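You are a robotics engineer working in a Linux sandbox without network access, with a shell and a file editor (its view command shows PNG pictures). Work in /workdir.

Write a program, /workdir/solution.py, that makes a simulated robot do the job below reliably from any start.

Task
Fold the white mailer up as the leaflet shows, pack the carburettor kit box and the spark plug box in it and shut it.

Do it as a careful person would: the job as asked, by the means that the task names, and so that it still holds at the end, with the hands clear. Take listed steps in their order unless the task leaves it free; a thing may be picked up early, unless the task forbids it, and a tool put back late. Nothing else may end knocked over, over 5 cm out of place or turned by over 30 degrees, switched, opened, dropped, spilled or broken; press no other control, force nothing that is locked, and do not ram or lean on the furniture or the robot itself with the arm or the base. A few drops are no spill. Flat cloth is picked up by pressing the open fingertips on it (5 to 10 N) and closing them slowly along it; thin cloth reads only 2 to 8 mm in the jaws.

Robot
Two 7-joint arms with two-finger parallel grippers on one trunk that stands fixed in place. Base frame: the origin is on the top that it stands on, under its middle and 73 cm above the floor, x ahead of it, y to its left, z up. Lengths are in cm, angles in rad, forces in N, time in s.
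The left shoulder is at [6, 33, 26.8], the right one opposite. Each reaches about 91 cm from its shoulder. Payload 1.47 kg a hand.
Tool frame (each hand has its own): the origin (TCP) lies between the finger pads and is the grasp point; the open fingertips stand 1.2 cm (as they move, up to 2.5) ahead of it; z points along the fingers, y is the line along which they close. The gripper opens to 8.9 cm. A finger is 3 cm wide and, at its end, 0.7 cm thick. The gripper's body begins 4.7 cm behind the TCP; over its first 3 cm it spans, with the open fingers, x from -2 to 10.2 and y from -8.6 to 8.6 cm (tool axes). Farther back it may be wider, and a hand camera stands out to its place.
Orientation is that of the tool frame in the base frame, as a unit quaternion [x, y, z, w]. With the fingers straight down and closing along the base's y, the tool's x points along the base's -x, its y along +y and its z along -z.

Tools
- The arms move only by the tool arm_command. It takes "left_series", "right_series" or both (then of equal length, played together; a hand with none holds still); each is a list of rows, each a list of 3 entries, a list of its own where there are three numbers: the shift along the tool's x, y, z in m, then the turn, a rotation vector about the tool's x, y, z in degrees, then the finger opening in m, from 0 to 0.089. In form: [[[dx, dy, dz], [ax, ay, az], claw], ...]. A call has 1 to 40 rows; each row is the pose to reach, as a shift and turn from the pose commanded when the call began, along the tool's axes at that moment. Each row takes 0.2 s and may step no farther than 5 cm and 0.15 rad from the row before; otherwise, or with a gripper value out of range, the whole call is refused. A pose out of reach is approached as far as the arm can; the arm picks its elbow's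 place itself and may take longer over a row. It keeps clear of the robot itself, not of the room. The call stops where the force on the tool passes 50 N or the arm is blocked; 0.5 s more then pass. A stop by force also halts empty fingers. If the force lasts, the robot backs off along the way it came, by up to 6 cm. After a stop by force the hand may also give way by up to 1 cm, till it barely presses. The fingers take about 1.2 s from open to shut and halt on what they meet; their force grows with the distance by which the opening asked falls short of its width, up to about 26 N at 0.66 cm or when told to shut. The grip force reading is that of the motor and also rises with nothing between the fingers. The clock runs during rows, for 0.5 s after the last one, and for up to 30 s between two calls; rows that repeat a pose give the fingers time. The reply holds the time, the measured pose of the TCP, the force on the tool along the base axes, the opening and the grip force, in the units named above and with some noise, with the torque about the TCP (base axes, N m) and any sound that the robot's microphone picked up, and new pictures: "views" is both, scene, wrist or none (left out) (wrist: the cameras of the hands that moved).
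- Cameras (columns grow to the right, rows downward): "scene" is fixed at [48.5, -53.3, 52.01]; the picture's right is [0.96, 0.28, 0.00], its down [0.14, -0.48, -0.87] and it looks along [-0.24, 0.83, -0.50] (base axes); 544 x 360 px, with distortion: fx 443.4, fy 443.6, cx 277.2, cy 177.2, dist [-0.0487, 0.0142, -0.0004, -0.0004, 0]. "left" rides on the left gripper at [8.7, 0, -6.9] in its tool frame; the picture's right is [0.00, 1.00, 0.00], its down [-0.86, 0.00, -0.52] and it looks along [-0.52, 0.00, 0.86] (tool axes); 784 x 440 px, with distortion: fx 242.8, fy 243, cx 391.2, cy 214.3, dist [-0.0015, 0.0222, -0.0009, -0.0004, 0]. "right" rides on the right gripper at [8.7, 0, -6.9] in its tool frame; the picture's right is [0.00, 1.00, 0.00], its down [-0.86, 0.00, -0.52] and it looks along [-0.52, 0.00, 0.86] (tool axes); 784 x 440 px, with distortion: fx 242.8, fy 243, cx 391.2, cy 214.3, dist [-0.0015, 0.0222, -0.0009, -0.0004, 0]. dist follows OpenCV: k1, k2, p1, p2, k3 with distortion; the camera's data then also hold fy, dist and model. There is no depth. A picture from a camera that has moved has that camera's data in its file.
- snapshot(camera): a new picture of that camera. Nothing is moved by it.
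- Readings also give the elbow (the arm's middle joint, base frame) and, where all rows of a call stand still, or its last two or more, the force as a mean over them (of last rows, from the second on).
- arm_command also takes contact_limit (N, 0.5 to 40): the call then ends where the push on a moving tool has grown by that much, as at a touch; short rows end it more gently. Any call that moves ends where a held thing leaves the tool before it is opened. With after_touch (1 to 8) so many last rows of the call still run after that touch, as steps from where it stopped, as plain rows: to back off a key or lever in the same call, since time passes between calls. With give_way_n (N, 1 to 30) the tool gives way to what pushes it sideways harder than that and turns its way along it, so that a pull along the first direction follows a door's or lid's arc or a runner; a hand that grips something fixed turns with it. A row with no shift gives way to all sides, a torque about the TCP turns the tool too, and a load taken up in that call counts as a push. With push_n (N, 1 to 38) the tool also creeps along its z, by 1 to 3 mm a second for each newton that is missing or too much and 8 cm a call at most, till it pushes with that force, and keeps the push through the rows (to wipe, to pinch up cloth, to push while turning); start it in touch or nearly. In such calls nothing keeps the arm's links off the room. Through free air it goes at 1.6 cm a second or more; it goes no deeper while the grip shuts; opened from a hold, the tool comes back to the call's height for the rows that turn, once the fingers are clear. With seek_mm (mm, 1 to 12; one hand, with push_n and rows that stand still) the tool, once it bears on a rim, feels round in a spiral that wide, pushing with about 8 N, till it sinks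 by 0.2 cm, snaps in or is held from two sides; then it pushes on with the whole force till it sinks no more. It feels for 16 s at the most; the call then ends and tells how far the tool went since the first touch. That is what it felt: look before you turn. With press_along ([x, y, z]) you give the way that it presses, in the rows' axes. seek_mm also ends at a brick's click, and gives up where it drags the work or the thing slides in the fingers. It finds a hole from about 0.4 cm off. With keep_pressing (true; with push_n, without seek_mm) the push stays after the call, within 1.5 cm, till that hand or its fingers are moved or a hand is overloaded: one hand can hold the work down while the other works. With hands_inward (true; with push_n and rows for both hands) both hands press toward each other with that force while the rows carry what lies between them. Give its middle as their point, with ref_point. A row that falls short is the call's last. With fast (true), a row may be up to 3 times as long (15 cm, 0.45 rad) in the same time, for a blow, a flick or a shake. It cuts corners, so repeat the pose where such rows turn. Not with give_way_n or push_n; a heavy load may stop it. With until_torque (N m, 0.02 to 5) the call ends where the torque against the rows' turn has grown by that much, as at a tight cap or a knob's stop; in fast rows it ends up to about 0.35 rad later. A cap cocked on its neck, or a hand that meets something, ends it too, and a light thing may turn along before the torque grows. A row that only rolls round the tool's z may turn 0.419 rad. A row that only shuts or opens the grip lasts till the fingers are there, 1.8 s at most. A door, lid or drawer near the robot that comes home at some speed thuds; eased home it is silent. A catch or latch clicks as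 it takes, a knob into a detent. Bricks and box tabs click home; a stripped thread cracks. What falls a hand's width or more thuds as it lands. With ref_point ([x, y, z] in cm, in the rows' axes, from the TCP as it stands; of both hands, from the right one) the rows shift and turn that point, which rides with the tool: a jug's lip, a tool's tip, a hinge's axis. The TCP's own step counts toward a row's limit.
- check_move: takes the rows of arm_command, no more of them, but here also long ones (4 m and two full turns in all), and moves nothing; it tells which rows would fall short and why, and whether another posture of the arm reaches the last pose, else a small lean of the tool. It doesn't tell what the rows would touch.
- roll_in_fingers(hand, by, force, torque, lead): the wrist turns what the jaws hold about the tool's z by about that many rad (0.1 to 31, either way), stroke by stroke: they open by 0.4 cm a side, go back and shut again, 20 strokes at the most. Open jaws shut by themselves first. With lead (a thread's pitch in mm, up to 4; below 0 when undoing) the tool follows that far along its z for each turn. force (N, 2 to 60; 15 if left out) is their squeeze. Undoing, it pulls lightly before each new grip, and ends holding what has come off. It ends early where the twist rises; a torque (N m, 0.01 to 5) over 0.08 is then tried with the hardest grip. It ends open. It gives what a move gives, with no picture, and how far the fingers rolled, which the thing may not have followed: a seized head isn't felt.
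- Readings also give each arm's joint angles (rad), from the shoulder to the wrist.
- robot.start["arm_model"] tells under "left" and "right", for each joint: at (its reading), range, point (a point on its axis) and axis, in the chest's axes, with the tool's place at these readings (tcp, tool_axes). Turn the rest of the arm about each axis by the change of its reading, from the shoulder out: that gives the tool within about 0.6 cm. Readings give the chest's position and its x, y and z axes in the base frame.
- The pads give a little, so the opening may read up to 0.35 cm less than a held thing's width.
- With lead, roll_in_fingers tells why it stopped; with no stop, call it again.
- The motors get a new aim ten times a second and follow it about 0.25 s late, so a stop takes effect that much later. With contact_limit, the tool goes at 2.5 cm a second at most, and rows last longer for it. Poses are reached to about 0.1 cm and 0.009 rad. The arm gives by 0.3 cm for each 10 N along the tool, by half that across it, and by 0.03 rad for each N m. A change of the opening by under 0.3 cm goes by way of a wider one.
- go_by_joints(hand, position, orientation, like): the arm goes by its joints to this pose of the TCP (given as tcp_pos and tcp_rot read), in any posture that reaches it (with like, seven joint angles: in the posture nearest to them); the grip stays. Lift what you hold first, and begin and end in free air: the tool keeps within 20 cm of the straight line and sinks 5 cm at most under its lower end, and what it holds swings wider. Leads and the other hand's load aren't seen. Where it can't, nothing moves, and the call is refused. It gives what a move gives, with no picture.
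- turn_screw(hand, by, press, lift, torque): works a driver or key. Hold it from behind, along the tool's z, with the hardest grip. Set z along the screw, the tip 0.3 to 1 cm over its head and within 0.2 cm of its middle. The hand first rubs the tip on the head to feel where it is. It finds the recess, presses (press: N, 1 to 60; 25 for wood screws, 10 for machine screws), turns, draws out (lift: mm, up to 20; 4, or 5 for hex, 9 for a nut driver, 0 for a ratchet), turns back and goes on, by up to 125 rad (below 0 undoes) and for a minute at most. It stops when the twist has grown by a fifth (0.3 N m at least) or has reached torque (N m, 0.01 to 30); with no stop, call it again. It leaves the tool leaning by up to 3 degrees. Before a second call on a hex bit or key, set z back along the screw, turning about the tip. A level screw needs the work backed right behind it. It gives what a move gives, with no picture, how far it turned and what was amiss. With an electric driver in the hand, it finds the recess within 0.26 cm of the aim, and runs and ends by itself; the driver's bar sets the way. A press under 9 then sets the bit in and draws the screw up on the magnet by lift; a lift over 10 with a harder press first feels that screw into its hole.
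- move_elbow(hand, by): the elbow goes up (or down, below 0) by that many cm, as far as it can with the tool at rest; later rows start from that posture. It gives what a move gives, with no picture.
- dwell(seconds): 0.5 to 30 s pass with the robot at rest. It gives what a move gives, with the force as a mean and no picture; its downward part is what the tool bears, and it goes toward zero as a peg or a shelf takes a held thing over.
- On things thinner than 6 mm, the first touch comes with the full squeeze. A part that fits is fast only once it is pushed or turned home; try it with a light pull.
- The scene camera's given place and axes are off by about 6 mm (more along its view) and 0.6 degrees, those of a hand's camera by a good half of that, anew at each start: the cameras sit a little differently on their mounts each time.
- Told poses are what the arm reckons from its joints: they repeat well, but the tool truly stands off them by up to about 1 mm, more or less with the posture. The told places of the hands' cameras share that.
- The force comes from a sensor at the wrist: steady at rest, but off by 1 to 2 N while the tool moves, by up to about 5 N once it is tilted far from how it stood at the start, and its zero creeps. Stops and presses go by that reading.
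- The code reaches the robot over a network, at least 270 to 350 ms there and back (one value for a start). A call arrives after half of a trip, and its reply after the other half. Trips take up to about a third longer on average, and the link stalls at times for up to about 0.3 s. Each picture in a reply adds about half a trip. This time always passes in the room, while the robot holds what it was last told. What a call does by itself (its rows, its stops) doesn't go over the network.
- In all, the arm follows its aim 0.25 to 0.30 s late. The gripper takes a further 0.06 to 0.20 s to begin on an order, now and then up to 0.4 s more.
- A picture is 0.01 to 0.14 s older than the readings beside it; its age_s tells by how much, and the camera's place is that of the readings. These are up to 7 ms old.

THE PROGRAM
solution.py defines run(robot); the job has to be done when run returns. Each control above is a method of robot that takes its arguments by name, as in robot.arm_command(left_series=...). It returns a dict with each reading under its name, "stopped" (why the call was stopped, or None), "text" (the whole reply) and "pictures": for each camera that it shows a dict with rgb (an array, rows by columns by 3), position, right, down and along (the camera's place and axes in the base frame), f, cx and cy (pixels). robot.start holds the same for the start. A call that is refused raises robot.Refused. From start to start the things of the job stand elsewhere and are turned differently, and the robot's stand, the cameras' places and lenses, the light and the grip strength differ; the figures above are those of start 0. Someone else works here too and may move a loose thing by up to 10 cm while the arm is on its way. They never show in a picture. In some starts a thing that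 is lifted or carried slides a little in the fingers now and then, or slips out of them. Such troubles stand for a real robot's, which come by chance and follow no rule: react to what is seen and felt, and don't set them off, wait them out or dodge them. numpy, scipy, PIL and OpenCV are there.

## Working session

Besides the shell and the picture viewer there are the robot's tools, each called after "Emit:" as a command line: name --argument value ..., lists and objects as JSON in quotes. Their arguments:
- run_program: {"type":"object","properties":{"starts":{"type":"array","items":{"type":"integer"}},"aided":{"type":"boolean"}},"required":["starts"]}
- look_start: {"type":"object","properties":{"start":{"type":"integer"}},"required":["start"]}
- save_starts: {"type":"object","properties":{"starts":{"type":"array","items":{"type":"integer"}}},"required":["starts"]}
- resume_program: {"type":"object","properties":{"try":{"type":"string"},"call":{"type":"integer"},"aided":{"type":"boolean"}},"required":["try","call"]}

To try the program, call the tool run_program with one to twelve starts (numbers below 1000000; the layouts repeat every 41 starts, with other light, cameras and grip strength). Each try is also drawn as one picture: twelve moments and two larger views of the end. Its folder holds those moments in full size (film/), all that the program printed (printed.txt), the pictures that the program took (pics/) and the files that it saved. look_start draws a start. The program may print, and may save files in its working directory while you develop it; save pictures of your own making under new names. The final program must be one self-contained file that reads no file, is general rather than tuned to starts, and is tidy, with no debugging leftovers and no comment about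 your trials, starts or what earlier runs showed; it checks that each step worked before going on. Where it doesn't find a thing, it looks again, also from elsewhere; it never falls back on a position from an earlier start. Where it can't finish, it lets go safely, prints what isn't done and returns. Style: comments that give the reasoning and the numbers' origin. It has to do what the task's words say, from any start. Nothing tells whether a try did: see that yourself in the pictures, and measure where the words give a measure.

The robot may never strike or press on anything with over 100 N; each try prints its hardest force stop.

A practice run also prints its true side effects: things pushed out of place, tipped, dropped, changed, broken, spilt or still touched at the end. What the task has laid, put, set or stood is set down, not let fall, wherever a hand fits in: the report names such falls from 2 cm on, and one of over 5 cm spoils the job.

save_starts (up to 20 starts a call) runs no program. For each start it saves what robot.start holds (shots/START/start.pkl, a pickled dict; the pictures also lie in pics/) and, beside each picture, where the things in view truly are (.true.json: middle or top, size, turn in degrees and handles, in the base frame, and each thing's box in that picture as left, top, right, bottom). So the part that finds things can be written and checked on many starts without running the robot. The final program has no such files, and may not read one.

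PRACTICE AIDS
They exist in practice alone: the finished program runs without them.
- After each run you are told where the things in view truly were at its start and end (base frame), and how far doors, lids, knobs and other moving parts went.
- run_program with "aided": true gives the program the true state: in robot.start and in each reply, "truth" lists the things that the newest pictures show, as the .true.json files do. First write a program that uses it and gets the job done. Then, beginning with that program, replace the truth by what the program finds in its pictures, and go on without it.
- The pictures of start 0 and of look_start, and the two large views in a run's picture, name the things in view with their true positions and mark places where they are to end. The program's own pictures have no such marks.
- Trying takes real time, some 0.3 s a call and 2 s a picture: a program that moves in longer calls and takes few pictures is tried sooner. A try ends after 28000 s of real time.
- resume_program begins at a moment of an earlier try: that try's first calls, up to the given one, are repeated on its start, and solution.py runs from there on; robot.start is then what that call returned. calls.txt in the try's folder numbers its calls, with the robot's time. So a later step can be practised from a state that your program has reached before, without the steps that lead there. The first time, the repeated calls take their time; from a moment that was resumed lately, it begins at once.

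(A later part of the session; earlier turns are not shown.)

```bash
cd /workdir; sed -n 420,900p src/f_job.py; cat src/z_run.py
```

```text
            if worth >= min(4, self.turn_left() // 10):
                break
        return best

    def turn_blank(self):
        """Card slides as easily under a finger as on the bench, so it cannot be dragged.  It is
        pinned lightly with one hand instead, and pushed round by its cut edges with the other."""
        for _ in range(10):
            ear_is_clear = self.mailer.world([5.5, -13.75, 0])[0] > 7
            if not self.turn_left() or (self.turn_left() < 50 and ear_is_clear and self.plan_prying()[0] > 0.12):
                return
            # Turned about this point, the blank also moves out from the pole, as far as its flap
            # lets it, which sweeps past the leaflet at a yaw of 12 degrees.
            outward = np.interp(wrap(self.mailer.yaw), [-60, 0], [17, 21]) - self.mailer.o[0]
            pivot = self.mailer.o + np.clip(outward, -5, 5) * np.array([cos(60), sin(60), 0])
            pivot[0] = max(pivot[0], 15)
            stroke = self.plan_stroke(pivot + np.array([[0, 0, 0], [1, -3, 0], [3, -5, 0]]))
            if not stroke:
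                return
            pivot, hand, poses, pin = stroke
            holder = HAND[-SIDE[hand]]
            self.approach(holder, raised(pin, 11))
            self.approach(hand, raised(poses[0], 12))
            self.press(holder, *self.mailer.local(pivot)[:2], self.mailer.R.T @ pin.R, 4)
            self.go(hand, raised(poses[0], 3), WAIT)
            if not self.go(hand, raised(poses[0], 0.6), WAIT, WAIT, *poses, WAIT, step=2, contact_limit=2 * TOUCH):
                self.blocked.append(raised(poses[0], 12))
            self.arms.together({name: [raised(self.arms.aim[name], 12), WAIT] for name in SIDE})
            # The fingers may have slipped over the edge at any point of their way.
            *guesses, self.mailer = (self.turned_blank(pivot, angle) for angle in range(0, 10 * len(poses) - 19, 5))
            self.look(LEFT, RIGHT, guesses=guesses)
            self.home(hand, holder)
        raise Failed('the blank does not turn')

    def outer_pad(self, side, point, lean):
        """The pad of the outer of two open fingers at a point before the front wall's edge."""
        return self.mailer.pose(point - 1.6 * slope(-lean), rot(Y, lean) @ tool(-90 * side), 3.2)

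    def pry(self, side, height, first_lean, plan):
        """Push the pad against the front wall's cut edge and take the edge up by friction.
        `plan` lists the wall's angle, the hand's lean and the push along the wall."""
        hand, hinge, radius, angle, lean = HAND[side], sided(side, HALF_DEPTH, PRY_V, height), 5.7, 0, first_lean
        self.go(hand, *[self.outer_pad(side, sided(side, 12.6, PRY_V, z), lean) for z in (3, 0.7)], WAIT, WAIT)
        idle = self.arms.force(hand) @ self.mailer.R
        self.go(hand, self.outer_pad(side, sided(side, 12.6, PRY_V, height), lean), WAIT,
                self.outer_pad(side, hinge + radius * X, lean), WAIT, WAIT, step=0.3)
        for new_angle, new_lean, push in plan:
            excess = self.push_on(hand, slope(angle)) - idle @ slope(angle) - push
            new_radius = min(6.2, radius + np.clip(0.05 * excess, -0.25, 0.25))
            self.go(hand, *[self.outer_pad(side, hinge + np.interp(f, [0, 0.5], [radius, new_radius]) * slope(angle + (new_angle - angle) * f),
                                           lean + (new_lean - lean) * f) for f in (0.25, 0.5, 0.75, 1)], step=0.7)
            angle, lean, radius = new_angle, new_lean, new_radius

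    def front_grip(self, fold, v, lean=0, opening=0, side=1):
        """A hand on the front wall, 3.4 cm deep, leaning toward its own side."""
        return self.mailer.bent({'front': fold}).pinch('front', sided(side, HALF_DEPTH + 2.9, v, CARD),
                                                       rot(Y, 90) @ tool(-90 * side, lean, 90 * side), opening)

    def plan_prying(self):
        """The side whose hand pries, and how the other presses, in line with the push, so that
        the arms do not meet.  An upright press is the firmest, so those come first."""
        best = (-np.inf,)
        for side in HAND:
            prying = [self.outer_pad(side, sided(side, 15, PRY_V, 12), 6), self.outer_pad(side, sided(side, 11, PRY_V, 0), 6),
                      self.front_grip(50, PRY_V, 0, 3, side)]
            reach = self.arms.model[HAND[side]].ease(*prying)
            for (lean, toward), camera in itertools.product(((10, 180), (20, 180), (20, 225), (20, 250), (30, 225), (30, 250),
                                                             (30, 275), (20, 275), (20, 100)), (90, 270)):
                hold = sided(side, -2.5, PRY_V, 0), tool(camera * side, lean, toward * side)
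                low, high = (self.mailer.pose(hold[0] + z * Z, hold[1]) for z in (1, 12))
                ease = min(reach, self.arms.model[HAND[-side]].ease(high, low),
                           *[self.arms.gap_between({HAND[side]: a, HAND[-side]: b}) / 25 for a, b in zip(prying, (high, low, low))])
                if ease > best[0] and not self.is_blocked(high):
                    best = (ease, side, *hold)
                if best[0] > 0.15:
                    return best
        return best

    def pry_front_wall(self):
        """Flat card cannot be pinched: one hand holds the floor down, the other pries.  Gives
        the hand that then has the wall."""
        planned = self.mailer
        ease, side, hold, axes = self.plan_prying()
        need(ease > -0.1, 'the front wall is out of reach')
        hand, holder = HAND[side], HAND[-side]
        self.blocked.append(planned.pose(hold + 12 * Z, axes))
        self.arms.travel(holder, self.blocked[-1])
        self.arms.travel(hand, self.outer_pad(side, sided(side, 15, PRY_V, 12), 6))
        self.press(holder, *hold[:2], axes, 28)
        self.blocked.pop()
        need(self.look(LEFT, RIGHT).near(planned, 1.5, 8), 'the mailer has been moved')
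        # The first lift leaves the edge high enough for the fingertip to get under it.
        self.pry(side, 0.05, 6, [(6, 6, 11), (16, 6, 11), (26, 6, 11)])
        self.go(hand, *[self.outer_pad(side, sided(side, u, PRY_V, 1.6), lean) for u, lean in ((11.2, 10), (12.6, 15))])
        self.pry(side, 0.25, 15, [(7, 18, 9), (17, 30, 8), (30, 42, 5)])
        self.go(hand, self.outer_pad(side, sided(side, HALF_DEPTH, PRY_V, CARD) + 4.6 * slope(36), 45),
                self.front_grip(50, PRY_V, 0, 3, side), self.front_grip(50, PRY_V, 0, 0, side), WAIT, step=1)
        need(self.pinches(hand), 'the front wall did not come up')
        self.mailer = self.mailer.bent({'front': 50})
        self.go(holder, raised(self.arms.aim[holder], 12))
        self.home(holder)
        return hand

    def take_front_wall(self, v, lean):
        self.take_hold('the front wall', [LEFT], lambda _, opening: self.front_grip(self.mailer.folds['front'], v, lean, opening),
                       3.2, 8, loose=['front', 'back'] if self.mailer.folds.get('back', 0) > 20 else ['front'])

    def crease_walls(self):
        """A crease springs back by half of its deepest fold.  So the floor is swung right over
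        the back wall, which lies on the bench with the lid; laid flat again, it leaves the back
        wall standing at some 70 degrees.  The front wall is overbent likewise."""
        spread = self.places.spread
        # With the front wall upright, its ear clears the left column.
        self.bend(LEFT, 'front', 84)
        self.slide(LEFT, *self.places.lead_in, spread)
        aside = spread.pose([-21, -19, 13], tool(270, 30, 215))
        self.arms.travel(RIGHT, aside)
        mailer = self.look(RIGHT, LEFT)
        need(self.pinches(LEFT) and mailer.near(spread, 3, 10), 'the front wall slipped out of the fingers')
        held, front, back = self.arms.aim[LEFT], mailer.folds['front'], mailer.folds.get('back', 0)

        def swing(start, end):
            # The front wall bends the other way meanwhile, which keeps the hand within reach.
            # Past upright, the hand bears down a little, so that the crease cannot slide away.
            bent = [(a, mailer.bent({'front': np.interp(a, [0, 40, 100, 145], [front, 15, -18, -23])})) for a in steps(start, end, 6)]
            return [raised(mailer.swung(mailer.riding('front', held, state), [-HALF_DEPTH, 0, CARD], -Y, a),
                           np.interp(a, [90, 112, 145], [0, -0.25, 0])) for a, state in bent]

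        # The right hand holds the back wall down; leaning this way, its wrist stays bent.
        axes = tool(270, 50, 215)
        self.go(LEFT, WAIT, *swing(0, back))
        self.go(RIGHT, mailer.pose([-15, -7, 5], axes))
        self.press(RIGHT, -10.2, -5, axes, 15)
        self.go(LEFT, *swing(back, 112))
        self.go(RIGHT, mailer.pose([-15, -7, 5], axes), aside)
        self.home(RIGHT)
        self.go(LEFT, *swing(112, 145))
        self.arms.dwell(20)
        # The lid stays flat till it is out from under the pole's foot.
        down, way = swing(145, 80), mailer.way_to(mailer, *self.places.lead_out)
        self.go(LEFT, *down, *[mailer.carried(down[-1], frame) for frame in way],
                *[mailer.carried(pose, way[-1]) for pose in swing(80, 0) + [held]])
        self.mailer = mailer.at(way[-1], {'back': 70})
        self.bend(LEFT, 'front', 112)
        self.arms.dwell(2)
        self.bend(LEFT, 'front', 84)

    def raise_walls(self):
        # Below 45 degrees there is no room for a finger under the wall.
        if self.mailer.folds.get('front', 0) < 45:
            self.make_room()
            self.turn_blank()
            if self.pry_front_wall() == RIGHT:
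                # Creased, the wall stays up for the left hand to take over.
                self.slide(RIGHT, self.places.hand_over)
                self.bend(RIGHT, 'front', 105)
                self.arms.dwell(2)
                self.bend(RIGHT, 'front', 54)
                self.let_go(RIGHT, 3)
                self.home(RIGHT)
        if not self.pinches(LEFT):
            self.take_front_wall(PRY_V, 0)
        self.crease_walls()
        self.slide(LEFT, self.places.work[-1])
        self.bend(LEFT, 'front', 58)
        need(self.pinches(LEFT), 'the front wall slipped out of the fingers')
        self.let_go(LEFT, 3.2, 8)
        self.go(RIGHT, self.lookout(-1), WAIT)
        need(self.look(RIGHT, LEFT, loose=['back', 'front']).folds['back'] > 65, 'the back wall does not stay up')

    def hold_front_upright(self):
        """The left hand takes the wall's +v end, to leave the -v side to the other hand."""
        self.take_front_wall(5.3, 25)
        if not self.mailer.near(self.places.work[-1], 1.5, 4):
            self.slide(LEFT, self.places.work[-1])
        # Past upright, the front wall would be in the way of the side walls' tops.
        self.bend(LEFT, 'front', 90)
        self.bend(LEFT, 'front', 86)
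        self.go(RIGHT, self.lookout(-1), WAIT)
        self.look(RIGHT, LEFT, loose=['back'])

    # ------------------------------------------------------------ the ears

    def lookout(self, side):
        """From here a hand sees its side of the mailer, and comes down to it."""
        return self.mailer.pose(sided(side, -3, 20, 13), tool(0, 42, 90 * side))

    def ear_path(self, side, wall, first, last):
        """Shut fingertips push an ear round its crease, 3.4 cm out from it."""
        front = 1 if wall == 'front' else -1
        up, inward = (slope(self.mailer.folds[wall] + a) * [front, 1, 1] for a in (0, 90))
        hinge, path = sided(side, HALF_DEPTH * front, EAR_HINGE, CARD) + 2.6 * up, []
        for angle in np.r_[first, steps(first, last, 13)]:
            # The hand leans outward, and off the lid while it is at the back.
            axes = rot(Y, np.interp(angle, [50, 110], [10, 25]) * (front < 0)) \
                @ tool(0, np.interp(angle, [65, 140], [50 - 5 * front, 22]), 90 * side)
            along = cos(angle) * side * Y + sin(angle) * inward
            outer = sin(angle) * side * Y - cos(angle) * inward
            path.append(self.mailer.pose(hinge + 3.4 * along + (CARD + tip_reach(axes, outer)) * outer, axes))
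        return path

    def fold_ears(self, side, back_fold):
        """Folded nearly flat against its wall, an ear springs back to about square."""
        hand, axes = HAND[side], tool(0, 48, 90 * side)

        def at(u, v, z):
            return self.mailer.pose(sided(side, u, v, z), axes)

        back, front = self.ear_path(side, 'back', -12, back_fold), self.ear_path(side, 'front', -12, 170)
        self.go(hand, at(-9, 18, 4), *back)
        self.arms.dwell(2)
        self.go(hand, *back[-2:5:-1], at(0, 17, 5), at(9, 17, 4), *front)
        self.arms.dwell(2)
        self.go(hand, *front[-2:5:-1], at(FLAP_U, 15, 5))
        self.mailer = self.mailer.bent({('back ear', side): back_fold / 2, ('front ear', side): 85})

    def ear_grip(self, u, z, width=2 * CARD, opening=0):
        return self.mailer.pose([u, -EAR_HINGE - 0.55 * (width > 1), z], tool(0, 20, 0), width, opening)

    def clasp_ears(self):
        """The right hand pinches both ears of its side at once, the back ear drawn down till the
        back wall is upright.  That holds both walls up and frees the left hand."""
        self.fold_ears(-1, 140)
        ears = [('back ear', -1), ('front ear', -1)]
        self.go(RIGHT, self.lookout(-1), WAIT)
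        back = self.look(RIGHT, LEFT, loose=['back'] + ears).folds['back']
        need(back > 63, 'the back wall has sunk back')
        # The ear's tip sinks by 1 cm for each 13 degrees that the wall rises.
        u, z = -1.3, 1.6 + (90 - back) / 13
        self.go(RIGHT, self.mailer.pose([2, -14, 10], tool(0, 20, 0), 5), self.ear_grip(u + 2.5, z + 6, 5, 5), WAIT,
                self.ear_grip(u, z, 5, 5), WAIT, self.ear_grip(u, z), WAIT, WAIT)
        need(self.pinches(RIGHT), 'the ears are not in the fingers')
        sink = (87.5 - back) / 13
        u, z = u + 0.8 * sink, z - sink
        self.go(RIGHT, self.ear_grip(u + 0.1, z - 0.7), WAIT, WAIT, self.ear_grip(u, z - 0.2), WAIT, step=0.25)
        self.mailer = self.mailer.bent({'back': 87, 'front': 87, **dict.fromkeys(ears, 90)})
        self.let_go(LEFT, 2.5)

    def true_up_walls(self):
        """The side wall's top only fits between the front and back walls if neither leans
        inward, and its tab only latches with the back wall above 82 degrees."""
        for _ in range(4):
            need(self.pinches(RIGHT), 'the ears slipped out of the fingers')
            folds = self.look(LEFT, RIGHT, loose=['back', 'front']).folds
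            need(min(folds['back'], folds['front']) > 76, 'an ear slipped out of the fingers')
            # Seen from inside, the front wall can read 3 degrees too steep.
            steepest = max(folds['back'], folds['front'] - 3)
            if steepest < 91 and folds['back'] > 84:
                return
            self.go(RIGHT, raised(self.arms.aim[RIGHT], (steepest - 88) / 13), WAIT, WAIT)
        need(steepest < 93 and folds['back'] > 82, 'the front and back walls do not stand upright')

    # ------------------------------------------------------------ the sides

    def raise_flap(self, side):
        """The holding hand tips the mailer by 6 degrees, so that a fingertip gets under the
        flap's end; the fingertip then swings the whole flap upright."""
        hand, holder, axes = HAND[side], HAND[-side], tool(0, 45, 90 * side)
        held = self.arms.aim[holder]

        def at(v, z):
            return self.mailer.pose(sided(side, FLAP_U, v, z), axes)

        arc = []
        for angle in steps(5, 90, 9):
            under = sided(side, 0, sin(angle), -cos(angle))
            clear = CARD + tip_reach(axes, under)
            arc.append(at(HALF_WIDTH + 11.5 * cos(angle) + clear * sin(angle), CARD + 11.5 * sin(angle) - clear * cos(angle)))
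        self.go(hand, at(26, 7), at(25, 1.1))
        self.go(holder, self.mailer.swung(held, sided(side, 0, -12, 0), side * X, 6))
        self.go(hand, at(21, 1.1))
        self.arms.together({hand: arc[:1] * 3, holder: [held]})
        self.go(hand, *arc[1:], *[at(*place) for place in ((9.9, 11), (8.5, 10), (7, 8.95))])

    def jaws(self, side, *rows):
        """A path of the open fingers across a side flap.  Each row: v and z of the inner
        fingertip, then of the outer."""
        def pose(inner, outer):
            apart = outer - inner
            return self.mailer.pose(sided(side, FLAP_U, *(inner + outer) / 2),
                                    tool(0, np.degrees(np.arctan2(-apart[1], apart[0])), 90 * side), np.linalg.norm(apart))

        rows = np.array(rows, float)
        return [pose(row[:2], row[2:]) for a, b in zip(rows, rows[1:])
                for row in np.linspace(a, b, int(np.abs(b - a).max() / 0.7) + 2)[1:]]

    def roll_flap(self, side):
        """The fingers come astride the flap.  The outer one keeps the outer wall upright while
        the inner one rolls the rest over the ears and down."""
        hand, astride = HAND[side], (7, 8.95, 10.5, 5.45)
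        if self.is_curled(side):
            self.go(hand, *self.jaws(side, (20, 16, 23.5, 12.5), (20, 13, 23.5, 7), (13, 8.5, 17, 2.5), (9.5, 9.5, 13.5, 4), astride), WAIT)
        else:
            self.raise_flap(side)
            self.go(hand, *self.jaws(side, (7, 8.95, 7.02, 8.93), astride), WAIT, WAIT, WAIT)
        # Should the tab not latch, the flap springs back to this curl.
        self.mailer = self.mailer.bent({('outer', side): 45, ('top', side): 49, ('inner', side): 55})
        self.go(hand, *self.jaws(side, astride, (6, 6.8, 9.6, 3.7), (5.8, 5, 9.55, 3.4), (6.2, 3.2, 9.55, 3.2)))

    def is_curled(self, side):
        return ('inner', side) in self.mailer.folds

    def astride(self, side, z, width, opening=None, u=-2):
        """Astride a side wall with the outer pad on its outer face, leaning off the lid."""
        return self.mailer.pose(sided(side, u, 9.48 - width / 2, z), tool(0, 26, 0), width, opening)

    def press_top(self, side, width, force, idle):
        """With the fingers this deep, the palm bears on the side wall's top."""
        z = 1.6 - force / 45
        for _ in range(3):
            self.go(HAND[side], self.astride(side, z, width), WAIT, WAIT, step=0.2)
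            missing = force - (self.push_on(HAND[side], Z) - idle)
            if missing < 4:
                break
            z -= min(0.5, missing / 24)

    def latch(self, side):
        """Squeeze the inner wall upright, then press the top down till the tab clicks home."""
        hand = HAND[side]
        self.arms.heard = ''
        self.go(hand, self.astride(side, 3, 3.4), self.astride(side, 1.9, 3.4), WAIT, step=1.5)
        idle = self.push_on(hand, Z)
        for _ in range(5):
            self.go(hand, self.astride(side, 1.9, 2.4), WAIT, WAIT)
            self.press_top(side, 2.4, 25, idle)
            self.go(hand, self.astride(side, 1.9, 2.4), WAIT, self.astride(side, 1.9, 1.1), self.astride(side, 1.9, 0.95, 0), WAIT, WAIT, step=0.25)
            self.go(hand, self.astride(side, 1.9, 1.4), WAIT, WAIT)
            self.press_top(side, 1.4, 28, idle)
            self.go(hand, self.astride(side, 2, 0.95, 1.5), WAIT)
            if 'click' in self.arms.heard:
                self.mailer = self.mailer.bent({(name, side): 90 for name in ('outer', 'top', 'inner', 'front ear', 'back ear')})
                return
        raise Failed(f"the {hand} side wall's tab does not click into its slot")

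    def first_side(self):
        self.hold_front_upright()
        self.clasp_ears()
        self.go(LEFT, self.places.work[1].pose([-3, 28, 17.5], tool(0, 10, 90)))
        self.slide(RIGHT, self.places.work[1])
        self.go(LEFT, self.lookout(1), WAIT)
        self.true_up_walls()
        if not self.is_curled(1):
            self.fold_ears(1, 170)
        self.roll_flap(1)
        self.latch(1)
        # The left hand takes over at the finished wall, which now keeps the front and the back up.
        self.go(LEFT, self.astride(1, 2.2, 0.95, 0), WAIT, WAIT)
        self.let_go(RIGHT, 3)
        self.go(RIGHT, self.places.work[-1].pose([-3, -24, 16], tool(0, 20, -90)))
        self.mailer = self.mailer.bent({'front': 86, 'back': 88, ('back ear', -1): 72, ('front ear', -1): 85})

    def take_side_wall(self, u, z):
        self.take_hold('the side wall', [LEFT], lambda side, opening: self.astride(side, z, 0.95, opening, u), 4, 11, 0.85)

    def restore(self, frame):
        """Slide the tray back to its place if it has been moved."""
        if not self.mailer.near(frame, 2.5, 8):
            self.take_side_wall(2, 3.2)
            self.slide(LEFT, frame)
            self.let_go(LEFT, 3)
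            self.home(LEFT)

    def second_side(self):
        if not self.pinches(LEFT, 0.85):
            self.take_side_wall(-2, 2.2)
        self.slide(LEFT, self.places.work[-1])
        self.go(RIGHT, self.lookout(-1), WAIT)
        self.look(RIGHT, LEFT, loose=['back', 'front', ('back ear', -1), ('front ear', -1)])
        need(self.pinches(LEFT, 0.85), 'the side wall slipped out of the fingers')
        if not self.is_curled(-1):
            # The back ear could not be overbent enough while its wall leant back.
            axes, path = tool(0, 48, -90), self.ear_path(-1, 'back', 60, 170)
            self.go(RIGHT, *[self.mailer.pose(point, axes) for point in ((0, -17, 9), (-1, -15, 3.5))], *path)
            self.arms.dwell(2)
            self.go(RIGHT, *path[-2::-1], self.mailer.pose([FLAP_U, -15, 5], axes))
        self.roll_flap(-1)
        self.latch(-1)
        self.mailer = self.mailer.bent({'front': 85, 'back': 89.5})
        self.arms.together({hand: [self.astride(side, 2.2, 0.95, 4), WAIT, WAIT, backed(self.astride(side, 2.2, 0.95, 4), 12)]
                            for hand, side in SIDE.items()})

    # ------------------------------------------------------------ the lid

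    def tuck_grip(self, opening=0):
        """The right hand pinches the tuck from its -v end."""
        return self.mailer.pinch('tuck', [-25.6, -4.8, CARD], np.column_stack([X, -Z, Y]), opening)

    def crease_tuck(self):
        """The left hand holds the tray, which is too light to stand against the crease."""
        self.take_side_wall(2, 3.2)
        self.slide(LEFT, self.places.tuck)
        self.take_hold('the tuck', [RIGHT], lambda _, opening: self.tuck_grip(opening), 3.5, 9)
        # Leaning the lid forward first keeps the hand's camera away from the pole.
        states = [{'lid': a} for a in steps(self.mailer.folds.get('lid', 0), 26, 6)] \
            + [{'back': 90, 'lid': 26 - a / 5, 'tuck': a} for a in steps(self.mailer.folds.get('tuck', 0), 84, 7)] \
            + [{'back': 91, 'lid': 10, 'tuck': a} for a in steps(84, 40, 7)]
        self.carry(RIGHT, 'tuck', *[self.mailer.bent(folds) for folds in states])
        need(self.pinches(RIGHT), 'the tuck slipped out of the fingers')
        self.let_go(RIGHT, 3)
        self.go(RIGHT, self.arms.gate.get(RIGHT, self.arms.home[RIGHT])._replace(claw=3.5))
        self.mailer = self.mailer.bent({'lid': 7, 'tuck': 39})
        self.slide(LEFT, self.places.square)
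        self.let_go(LEFT, 3, 8)
        self.home(LEFT, RIGHT, opening=3.5)

    def wing_grip(self, side, opening=0):
        """A hand pinches a wing from the lid's free end, with its camera outward."""
        return self.mailer.pinch(('wing', side), sided(side, -17.85, WING_HINGE + 3.5, CARD),
                                 rot(Y, -90) @ tool(90 * side, 10, 90 * side), opening)

    def carry_by_wings(self, *goals):
        self.arms.together({hand: [self.mailer.riding(('wing', side), self.arms.aim[hand], goal) for goal in goals]
                            for hand, side in SIDE.items()})
        self.mailer = goals[-1]

    def enter_wings(self):
        """Both hands fold their wings a little past square and lower the lid by them, till the
        wings' round edges are between the side walls."""
        self.restore(self.places.square)
        self.take_hold('a wing', [LEFT, RIGHT], self.wing_grip, 3.5, 7, loose=['lid', 'tuck'])
        lid, wing = self.mailer.folds['lid'], self.mailer.folds.get(('wing', 1), 0)

        def state(lid_fold, wing_fold):
            return self.mailer.bent({'lid': lid_fold, ('wing', 1): wing_fold, ('wing', -1): wing_fold, 'tuck': 32})

        self.carry_by_wings(*[state(np.interp(a, [wing, 96], [lid, 6]), a) for a in steps(wing, 96, 7)],
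                            *[state(a, np.interp(a, [30, 45], [96, 92])) for a in steps(6, 45, 5)])
        self.carry_by_wings(*[self.mailer.at(frame) for frame in self.mailer.way_to(self.places.shut)])
        need(self.pinches(LEFT) and self.pinches(RIGHT), 'a wing slipped out of the fingers')

    def lid_point(self, lid, v=0):
        """On the lid's outer face, 2.5 cm behind the tuck's crease."""
        return self.mailer.bent({'lid': lid}).point_on('lid', [-18.9, v, 0])

    def over_tuck(self, lid, tuck, out=4.5, v=0):
        """The open right hand astride the tuck's crease: one fingertip on the lid, the other
        `out` cm along the tuck.  Closing it folds the tuck with nothing inside the box."""
        rear = self.lid_point(lid, v)
        apart = self.mailer.bent({'lid': lid, 'tuck': tuck}).point_on('tuck', [-21.4 - out, v, 0]) - rear
        axes = rot(Y, np.degrees(np.arctan2(-apart[2], apart[0]))) @ tool(270, 20, 270)
        return backed(self.mailer.pose(rear + apart / 2, axes, np.linalg.norm(apart)), 1.5 * sin(20))

    def thumb(self, lid, width=7):
        """The rear fingertip alone on the lid."""
        pose = self.mailer.pose(self.lid_point(lid) + slope(-35) * width / 2, rot(Y, 35) @ tool(270, 20, 270), width)
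        return backed(pose, 1.5 * sin(20))

    def backstop(self, u, v=0, z=4.5):
        return self.mailer.pose([u, v, z], rot(Y, -8) @ tool(75, 14, 90))

    def shut_lid(self):
        self.enter_wings()
        at = self.mailer.pose
        over = self.over_tuck(44, 32, v=-1.5)
        self.let_go(RIGHT, 1.6, 4)
        self.go(RIGHT, at([8, -15, 14], tool(0, 45, 0), 2), at([4, -10, 20], tool(300, 20, 330), 6.5), backed(over, 4), over, WAIT)
        # Folding the tuck pushes the box backward, so the left hand stands behind it.
        self.let_go(LEFT, 1.6, 4)
        self.go(LEFT, at([8, 17, 14], tool(0, 45, 0), 2), at([-3, 17, 14], tool(50, 5, 45)),
                self.backstop(-9, 9, 11), self.backstop(-8), self.backstop(-6.5), WAIT)
        # The tuck's tip passes behind the front wall at 114 degrees, with the lid near 60.
        self.go(RIGHT, *[self.over_tuck(np.interp(a, [90, 114], [45, 46]), a, v=np.interp(a, [32, 60], [-1.5, 0])) for a in steps(32, 114, 5)], WAIT)
        self.go(RIGHT, *[self.over_tuck(a, np.interp(a, [57, 67], [114, 106]), np.interp(a, [51, 67], [4.5, 2.6])) for a in steps(46, 67, 3)], WAIT)
        self.go(RIGHT, self.thumb(68, 6), WAIT, *[self.thumb(a) for a in steps(68, 84, 4)], WAIT)
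        idle = self.push_on(RIGHT, Z)
        for lid in (89, 92, 95, 97):
            self.go(RIGHT, self.thumb(lid), WAIT, WAIT)
            if self.push_on(RIGHT, Z) - idle > 8:
                break
        self.go(RIGHT, raised(self.thumb(89), 12))
        self.go(LEFT, self.backstop(-8), self.backstop(-9, 9, 11), at([-3, 17, 16], tool(50, 5, 45)), WAIT)
        self.mailer = self.mailer.bent({'lid': 90, 'tuck': 88, ('wing', 1): 89, ('wing', -1): 89})
        shut = self.look(LEFT, RIGHT, loose=['lid']).folds['lid'] > 85
        self.home(LEFT, RIGHT)
        need(shut, 'the lid does not stay shut')




# Each stage can begin with the hands free.  After a mishap the mailer is measured anew, with
# the folds that may have changed, and the stage is begun again.
STAGES = [('find the mailer and the two boxes', Job.survey, None),
          ('raise the front and back walls', Job.raise_walls, ['front', 'back']),
          ('fold the ears and the first side wall', Job.first_side, ['front', 'back']),
          ('fold the second side wall', Job.second_side, ['front', 'back']),
          ('pack the two boxes', Job.pack, []),
          ('bend the tuck', Job.crease_tuck, ['lid', 'tuck']),
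          ('shut the lid with its wings and tuck inside', Job.shut_lid, ['lid', 'tuck', ('wing', 1), ('wing', -1)])]
TRIES = 5


def attempt(job, stage, loose):
    for number in range(TRIES):
        try:
            if number and loose is not None:
                job.look(LEFT, RIGHT, loose=loose, thorough=True)
            stage(job)
            return True
        except (Failed, job.arms.robot.Refused) as trouble:
            print(f'Trouble: {trouble}.')
            with suppress(Failed, job.arms.robot.Refused):
                job.withdraw()
    return False


def run(robot):
    job = Job(robot)
    for number, (_, stage, loose) in enumerate(STAGES):
        if not attempt(job, stage, loose):
            print('Not done:', '; '.join(name for name, _, _ in STAGES[number:]) + '.')
            return
    print('The mailer is folded, packed and shut.')
```

```bash
cd /workdir; cat dev/lf.py; cat dev/dbg3.py; sed -n 190,235p runs/076_start23/calls.txt | cut -c1-200; ls runs/076_start23 runs/076_start23/film runs/076_start23/pics | head -100
```

```text
import pickle,sys
for r in sys.argv[1:]:
    last=None
    for d in pickle.load(open(f'/workdir/runs/{r}/data.pkl','rb')):
        t=d['truth'].get('leaflet')
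        if t:
            if last is None or t['centre']!=last[1]: print(r,last and last[0],'->',d['call'],d.get('tag'),t['centre'],t['yaw'])
            last=(d['call'],t['centre'])
from dbg2 import *
for P,M in((CRAMPED,Mailer(20,13,80,{})),(ROOMY,Mailer(22,10,90,{}))):
    playas(M,P); comps(LEFT); comps(RIGHT)
    R=[aim for w,hs,aim,M in REC if 'crease_walls' in w]
    print('hands',min(round(float(capsule_gaps(hand_capsules(r[LEFT]),hand_capsules(r[RIGHT])).min()),1) for r in R))
190 619.0 s arm_command
191 621.8 s dwell
192 624.3 s arm_command
193 628.1 s arm_command
194 630.7 s go_by_joints
195 632.3 s go_by_joints
196 636.0 s arm_command
197 636.3 s snapshot
198 636.9 s snapshot
199 638.8 s arm_command
200 641.9 s arm_command
201 644.1 s arm_command
202 646.0 s arm_command
203 650.1 s arm_command
204 652.4 s go_by_joints
205 655.2 s go_by_joints
206 656.9 s arm_command
207 657.2 s snapshot
208 657.8 s snapshot
209 659.4 s arm_command
210 661.1 s arm_command
211 662.6 s arm_command
212 664.8 s arm_command
213 666.9 s arm_command
214 668.6 s arm_command
215 673.3 s arm_command
216 675.4 s arm_command
217 677.4 s go_by_joints
218 679.7 s go_by_joints
219 681.8 s arm_command
220 702.6 s dwell
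221 711.6 s arm_command
222 713.1 s arm_command
223 714.9 s arm_command
224 717.7 s dwell
225 719.4 s arm_command
226 721.9 s arm_command
227 723.6 s arm_command
228 726.0 s arm_command
229 730.1 s arm_command
230 730.5 s snapshot
231 731.0 s snapshot
232 733.9 s arm_command
233 734.2 s snapshot
234 734.8 s snapshot
235 736.8 s arm_command
runs/076_start23:
calls.txt
data.pkl
film
film.png
log.txt
pics
printed.txt
solution.py
states.pkl

runs/076_start23/film:
00_0s.png
01_29s.png
02_70s.png
03_117s.png
04_176s.png
05_248s.png
06_353s.png
07_458s.png
08_576s.png
09_796s.png
10_992s.png
11_1180s.png

runs/076_start23/pics:
000_left.json
000_left.png
000_right.json
000_right.png
000_scene.json
000_scene.png
006_left.json
006_left.png
007_right.json
007_right.png
009_left.json
009_left.png
012_left.json
012_left.png
015_left.json
015_left.png
019_right.json
019_right.png
021_right.json
021_right.png
024_right.json
024_right.png
029_left.json
029_left.png
033_right.json
033_right.png
037_left.json
037_left.png
040_right.json
040_right.png
044_left.json
044_left.png
048_right.json
048_right.png
052_left.json
052_left.png
056_left.json
056_left.png
060_left.json
060_left.png
065_left.json
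065_left.png
093_left.json
093_left.png
094_right.json
094_right.png
110_left.json
110_left.png
111_right.json
111_right.png
127_left.json
127_left.png
128_right.json
128_right.png
143_left.json
143_left.png
144_right.json
144_right.png
159_left.json
159_left.png
160_right.json
160_right.png
175_left.json
175_left.png
176_right.json
176_right.png
192_left.json
192_left.png
193_right.json
193_right.png
207_left.json
207_left.png
208_right.json
208_right.png
```

```bash
cd /workdir; python dev/lf.py 076_start23 076_start38 076_start10; ls runs/076_start23/pics | grep -E '^(19|20|23)'; cat dev/dbg2.py | head -80; cat dev/mk.py | head -80
```

```text
076_start23 None -> 5 None [52.3, 22.4, 13.3] -99.0
076_start23 198 -> 230 raise_walls [55.1, 29.2, 13.3] -104.0
076_start38 None -> 5 None [52.1, 15.8, 13.3] -99.0
076_start10 None -> 8 None [51.9, 5.0, 13.3] -85.0
076_start10 46 -> 74 turn_blank [52.3, 5.2, 13.3] -85.0
192_left.json
192_left.png
193_right.json
193_right.png
207_left.json
207_left.png
208_right.json
208_right.png
232_left.json
232_left.png
233_right.json
233_right.png
from elb import *
import elb
def comps(h):
    m=JOB[0].arms.model[h]; q=None; last=None; out=[]
    for i,(w,hs,aim,M) in enumerate(REC):
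        if h not in hs: continue
        pose=aim[h]
        if i in JOINT or q is None: q=m.posture(pose)
        elif np.abs(last.p-pose.p).max()>.01 or np.abs(last.R-pose.R).max()>.001: q=follow(m,q,pose,.002)
        else: continue
        last=pose; lim=np.minimum(q-m.limits[:,0],m.limits[:,1]-q)
        c={'j%d'%(lim.argmin()+1):lim.min()*10,'link':capsule_gaps(m.capsules(q),POLE+COLUMN[HAND[-SIDE[h]]]).min()-2,'pole':capsule_gaps(hand_capsules(pose),POLE).min(),'col':capsule_gaps(hand_capsules(pose),COLUMN[LEFT]+COLUMN[RIGHT]).min()-3}
        if h==RIGHT and m.wall>-99: c['wall']=wallgap(m,q)-1
        if not out or out[-1][0]!=w: out.append((w,{}))
        for k,v in c.items():
            if v<1 and v<out[-1][1].get(k,(9,))[0]: out[-1][1][k]=(round(float(v),1),np.round(pose.p).astype(int).tolist())
    for w,o in out:
        if o: print('  ',h[0],w.split('<')[0],o)
if __name__=='__main__':
  for kw in ({},dict(shut=Frame(23.5,0,91),spread=Frame(19,16.3,160)),dict(shut=Frame(24.5,0,85),spread=Frame(19.5,15.5,155))):
    print({k:(*v.o[:2],v.yaw) for k,v in kw.items()}); elb.CRAMPED=P=elb.CRAMPED._replace(**kw); playas(Mailer(20,13,80,{}),P); comps(LEFT); comps(RIGHT); table(ease=False)
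  print('ROOMY'); playas(Mailer(22,10,90,{}),ROOMY); comps(LEFT); comps(RIGHT)
# usage: mk.py FIRST LAST [run folder to resume] [norescue]
import sys,glob,pickle,base64,ast
first,last=sys.argv[1:3]; st=None; call=0
if len(sys.argv)>3 and sys.argv[3]!='-':
    S=pickle.load(open(f'/workdir/runs/{sys.argv[3]}/states.pkl','rb'))[first]; st=base64.b64encode(pickle.dumps(S)).decode(); call=S['call']; print('resume at call',call)
s=''.join(open(f).read() for f in sorted(glob.glob('/workdir/src/[a-z]_*.py')))
s+=f'FIRST={first!r}; LAST={last!r}; CALL0={call}; RESCUE=False; VERBOSE={"v" in sys.argv}; STATE={st!r}\n'+open('/workdir/dev/h.py').read()+(open('/workdir/dev/inject.py').read() if 'inject' in sys.argv else '')
ast.parse(s); open('/workdir/solution.py','w').write(s)
```

View /workdir/runs/076_start23/pics/207_left.png

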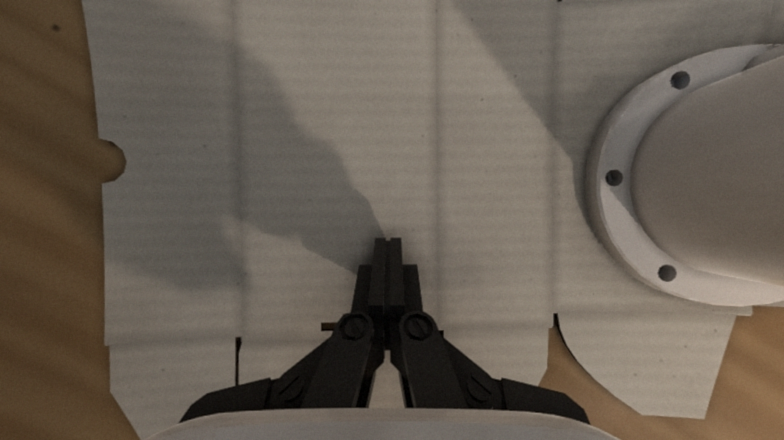

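View /workdir/runs/076_start23/pics/208_right.png

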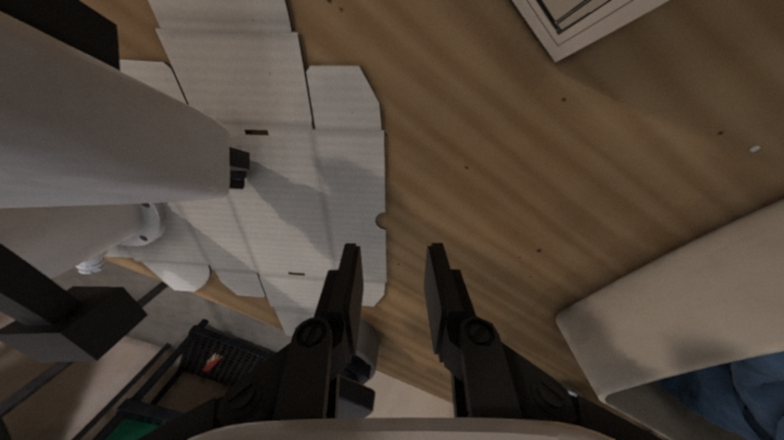

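View /workdir/runs/076_start23/film/09_796s.png

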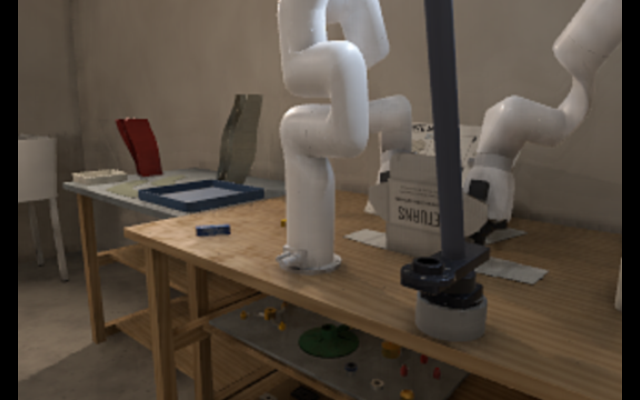

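```bash
cd /workdir; cat dev/elb.py; grep -n "" runs/076_start23/log.txt | sed -n '1,400p' | grep -E '^[0-9]+:(19[6-9]|2[0-3][0-9]) ' | cut -c1-260
```

```text
exec(open('/workdir/dev/dry.py').read().split("if __name__")[0])
def wallgap(m,q):
    p,R,pts,ax=m.forward(q); return (pts[3]-7.5*ax[3])[1]-5.5+50.3
def follow(m,q,pose,pull=0):
    for i in range(5):
        p,R,pts,ax=m.forward(q); miss=np.r_[(pose.p-p)/30,Rotation.from_matrix(pose.R@R.T).as_rotvec()]
        J=np.vstack([np.cross(ax,p-pts).T/30,ax.T]); inv=J.T@np.linalg.inv(J@J.T+1e-4*np.eye(6))
        q=q+inv@miss*(.5 if i<1 else 1)+(np.eye(7)-inv@J)@(-q*[0,0,pull,0,0,0,0])
    return q
JOINT=set()
_bj=DryArms.by_joints
def bj(s,h,p): JOINT.add(len(REC)); return _bj(s,h,p)
DryArms.by_joints=bj
def trace(pull=0):
    m=JOB[0].arms.model[RIGHT]; q=m.posture(REC[1][2][RIGHT]); last=None
    for i,(w,hs,aim,M) in enumerate(REC):
        if RIGHT not in hs: continue
        if i in JOINT:
            q1=m.posture(aim[RIGHT])
            for f in np.linspace(0,1,8)[1:]: yield w+' J',m,q+(q1-q)*f
            q=q1
        elif last is None or np.abs(last.p-aim[RIGHT].p).max()>.01 or np.abs(last.R-aim[RIGHT].R).max()>.001:
            q=follow(m,q,aim[RIGHT],pull); yield w,m,q
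        last=aim[RIGHT]
def playas(M,places):
    REC.clear(); JOINT.clear(); j=DryJob(M,places is CRAMPED); j.home(LEFT,RIGHT,opening=8.9); j.raise_walls(); j.first_side(); j.second_side()
    j.arms.together({hand: [j.mailer.pose(sided(side, 3, 11.5, 15), tool(0, 8, 0), 6), WAIT] for hand, side in SIDE.items()}); j.home(LEFT,RIGHT)
    j.restore(j.places.pack); j.crease_tuck(); j.shut_lid()
if __name__=='__main__':
    playas(Mailer(22,10,90,{}),ROOMY)
    real=[((25.71,-13.96,16.33),(20,-47,49)),((21.85,1.22,5.55),(6,-28,56)),((31.82,-20.23,14.77),(2,-36,56)),((32.05,-21.99,18.04),(-8,-40,52)),((28.49,-6.54,4.11),(13,-23,54)),((27.67,-16.05,20.58),(14,-35,56)),((24.14,-13.31,21.98),(-14,-25,47)),((31.06,-12.06,9.79),(26,-34,49)),((33.56,-4.79,7.19),(21,-33,53))]
    for pull in (0,.003,.01,.03):
        T=[(w,*m.forward(q)[::2]) for w,m,q in trace(pull)]
        print(pull,[np.round(min(T,key=lambda t:np.linalg.norm(t[1]-p))[2][3]-e).astype(int).tolist() for p,e in real])
def walltable(lim=3):
    out=[]
    for w,m,q in trace(.002):
        g=wallgap(m,q); p,R,pts,ax=m.forward(q)
        if not out or out[-1][0]!=w: out.append([w,99,None])
        if g<out[-1][1]: out[-1][1:]=[round(g,1),(np.round(p).astype(int).tolist(),np.round(pts[3]).astype(int).tolist(),np.round(q[2],1))]
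    for o in out:
        if o[1]<lim: print(*o)
173:196 636.0 take_hold:902 take_front_wall:1286 l[34.99, 4.96, 10.89] F[-0.5, -0.4, -1.8] w3.19 q4=1.972 q7=-1.105 el[19.0, 26.0, 52.0] []
174:198 take_hold sup 0.77 at [21.9, 9.7] 91 err u-0.03 v0.06 y-0.0 front=54/53
175:199 638.8 take_hold:904 take_front_wall:1286 l[33.44, 4.88, 9.02] F[-0.2, -0.5, -2.1] w3.19 q4=2.047 q7=-1.101 el[19.0, 26.0, 53.0] []
176:200 641.9 take_hold:905 take_front_wall:1286 l[30.21, 4.88, 4.48] F[-0.3, -0.4, -1.9] w3.19 q4=2.171 q7=-1.117 el[19.0, 25.0, 52.0] []
177:201 644.1 take_hold:906 take_front_wall:1286 l[30.21, 4.9, 4.5] F[-0.6, -0.3, -1.7] w0.29 q4=2.171 q7=-1.119 el[19.0, 25.0, 52.0] []
178:202 646.0 carry:914 bend:921 l[27.63, 4.88, 5.48] F[0.1, -0.7, 0.2] w0.29 q4=2.601 q7=-0.799 el[10.0, 29.0, 56.0] []
179:203 650.1 carry:914 slide:918 l[24.92, 18.29, 5.49] F[0.1, -1.3, 0.4] w0.32 q4=3.061 q7=-0.031 el[-2.0, 36.0, 55.0] []
180:204 652.4 crease_walls:1298 raise_walls:1344 r[43.1, -14.08, 26.95] F[-0.3, -0.9, -0.1] w3.0 q4=2.138 q7=0.424 el[5.0, -32.0, 56.0] []
181:205 655.2 crease_walls:1298 raise_walls:1344 r[29.27, -12.71, 15.11] F[-1.3, -0.8, -0.8] w3.0 q4=2.791 q7=0.145 el[-5.0, -31.0, 54.0] []
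182:206 656.9 crease_walls:1298 raise_walls:1344 r[29.3, -12.71, 15.1] F[-1.4, -1.0, -0.7] w0.0 q4=2.791 q7=0.145 el[-5.0, -31.0, 54.0] []
183:208 crease_walls sup 0.70 at [18.3, 14.6] 160 err u0.04 v0.05 y-0.2
184:209 659.4 crease_walls:1312 raise_walls:1344 l[24.92, 18.26, 5.49] F[0.2, -0.4, 0.1] w0.32 q4=3.06 q7=-0.028 el[-2.0, 36.0, 55.0] []
185:210 661.1 crease_walls:1313 raise_walls:1344 r[20.15, -3.65, 6.56] F[-2.0, -1.0, -0.6] w0.0 q4=2.93 q7=-0.443 el[4.0, -31.0, 56.0] []
186:211 662.6 press:1125 crease_walls:1314 r[19.93, 1.6, 5.97] F[-2.1, -1.0, -0.8] w0.0 q4=2.789 q7=-0.494 el[8.0, -29.0, 56.0] []
187:212 664.8 press:1126 crease_walls:1314 r[19.92, 1.6, 3.62] F[-2.0, -0.5, -0.5] w0.0 q4=2.754 q7=-0.641 el[12.0, -28.0, 56.0] []
188:213 666.9 press:1129 crease_walls:1314 r[19.9, 1.58, 2.75] F[-3.1, -1.8, 4.4] w0.0 q4=2.74 q7=-0.698 el[14.0, -28.0, 55.0] []
189:214 668.6 press:1129 crease_walls:1314 r[19.92, 1.61, 2.63] F[-4.9, -3.9, 14.9] w0.0 q4=2.74 q7=-0.717 el[14.0, -27.0, 55.0] []
190:215 673.3 crease_walls:1315 raise_walls:1344 l[19.73, 4.2, 15.06] F[-3.3, 1.3, 5.0] w0.32 q4=2.644 q7=0.546 el[-4.0, 35.0, 55.0] []
191:216 675.4 crease_walls:1316 raise_walls:1344 r[29.23, -12.72, 15.16] F[-1.5, -0.8, -0.6] w0.0 q4=2.794 q7=0.143 el[-5.0, -31.0, 54.0] []
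192:217 677.4 home:829 crease_walls:1317 r[43.03, -14.03, 27.04] F[-0.2, -0.9, -0.2] w0.0 q4=2.135 q7=0.428 el[5.0, -32.0, 56.0] []
193:218 679.7 home:829 crease_walls:1317 r[50.01, -28.88, 25.01] F[-0.4, -0.5, -0.2] w0.0 q4=2.093 q7=0.089 el[8.0, -33.0, 56.0] []
194:219 681.8 crease_walls:1318 raise_walls:1344 l[17.27, -2.7, 11.16] F[-0.9, -2.8, 13.5] w0.29 q4=2.08 q7=1.433 el[16.0, 22.0, 53.0] []
195:220 702.6 dwell:332 crease_walls:1319  []
196:221 711.6 crease_walls:1322 raise_walls:1344 l[37.85, 6.96, 7.39] F[-0.2, -0.9, 0.6] w0.29 q4=2.257 q7=-1.066 el[15.0, 27.0, 55.0] []
197:222 713.1 crease_walls:1322 raise_walls:1344 l[37.26, 6.91, 5.52] F[1.0, -0.4, 1.0] w0.29 q4=2.398 q7=-0.979 el[14.0, 27.0, 55.0] []
198:223 714.9 carry:914 bend:921 l[34.67, 6.96, 5.15] F[1.2, 0.1, 3.0] w0.29 q4=2.677 q7=0.145 el[10.0, 29.0, 56.0] []
199:224 717.7 dwell:332 crease_walls:1326  []
200:225 719.4 carry:914 bend:921 l[37.28, 7.01, 5.52] F[-0.3, 0.2, 2.6] w0.29 q4=2.402 q7=-0.981 el[14.0, 27.0, 55.0] []
201:226 721.9 carry:914 slide:918 l[31.62, 19.74, 5.52] F[-0.1, -1.9, 2.3] w0.29 q4=2.806 q7=-1.215 el[6.0, 33.0, 57.0] []
202:227 723.6 carry:914 bend:921 l[33.83, 19.77, 4.7] F[-1.5, -0.2, 0.9] w0.32 q4=2.346 q7=-1.41 el[17.0, 29.0, 54.0] []
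203:228 726.0 let_go:910 raise_walls:1348 l[38.13, 19.58, 11.47] F[-0.6, -0.6, -1.9] w3.19 q4=2.149 q7=-1.388 el[16.0, 29.0, 55.0] []
204:229 730.1 raise_walls:1349 attempt:1678 r[22.29, 3.51, 14.83] F[-2.0, -0.4, -0.5] w0.0 q4=2.772 q7=-0.304 el[1.0, -36.0, 56.0] []
205:231 raise_walls sup 0.66 at [26.1, 25.1] 88 err u0.01 v0.08 y-0.1 front=58/58 back=72/72
207:232 733.9 take_hold:902 take_front_wall:1286 l[38.22, 34.52, 10.55] F[0.1, 0.3, -3.1] w3.19 q4=2.192 q7=-1.913 el[17.0, 34.0, 54.0] []
208:234 take_hold sup 0.65 at [26.1, 25.1] 88 err u-0.03 v0.10 y-0.1 front=57/58
209:235 736.8 take_hold:904 take_front_wall:1286 l[37.06, 33.48, 8.65] F[0.5, 0.7, -2.9] w3.19 q4=2.25 q7=-1.922 el[18.0, 34.0, 54.0] []
210:236 739.9 take_hold:905 take_front_wall:1286 l[34.22, 31.25, 4.46] F[0.3, 0.4, -3.0] w3.19 q4=2.382 q7=-1.96 el[18.0, 33.0, 54.0] []
211:237 742.3 take_hold:906 take_front_wall:1286 l[34.27, 31.24, 4.48] F[0.1, 0.6, -3.1] w0.29 q4=2.379 q7=-1.955 el[18.0, 33.0, 54.0] []
212:238 744.2 carry:914 bend:921 l[31.4, 31.37, 5.3] F[1.5, 0.3, -0.8] w0.32 q4=2.913 q7=-2.276 el[3.0, 35.0, 56.0] []
213:239 745.3 carry:914 bend:921 l[31.83, 31.34, 5.29] F[0.5, 0.0, 1.1] w0.29 q4=2.85 q7=-2.222 el[5.0, 35.0, 56.0] []
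```

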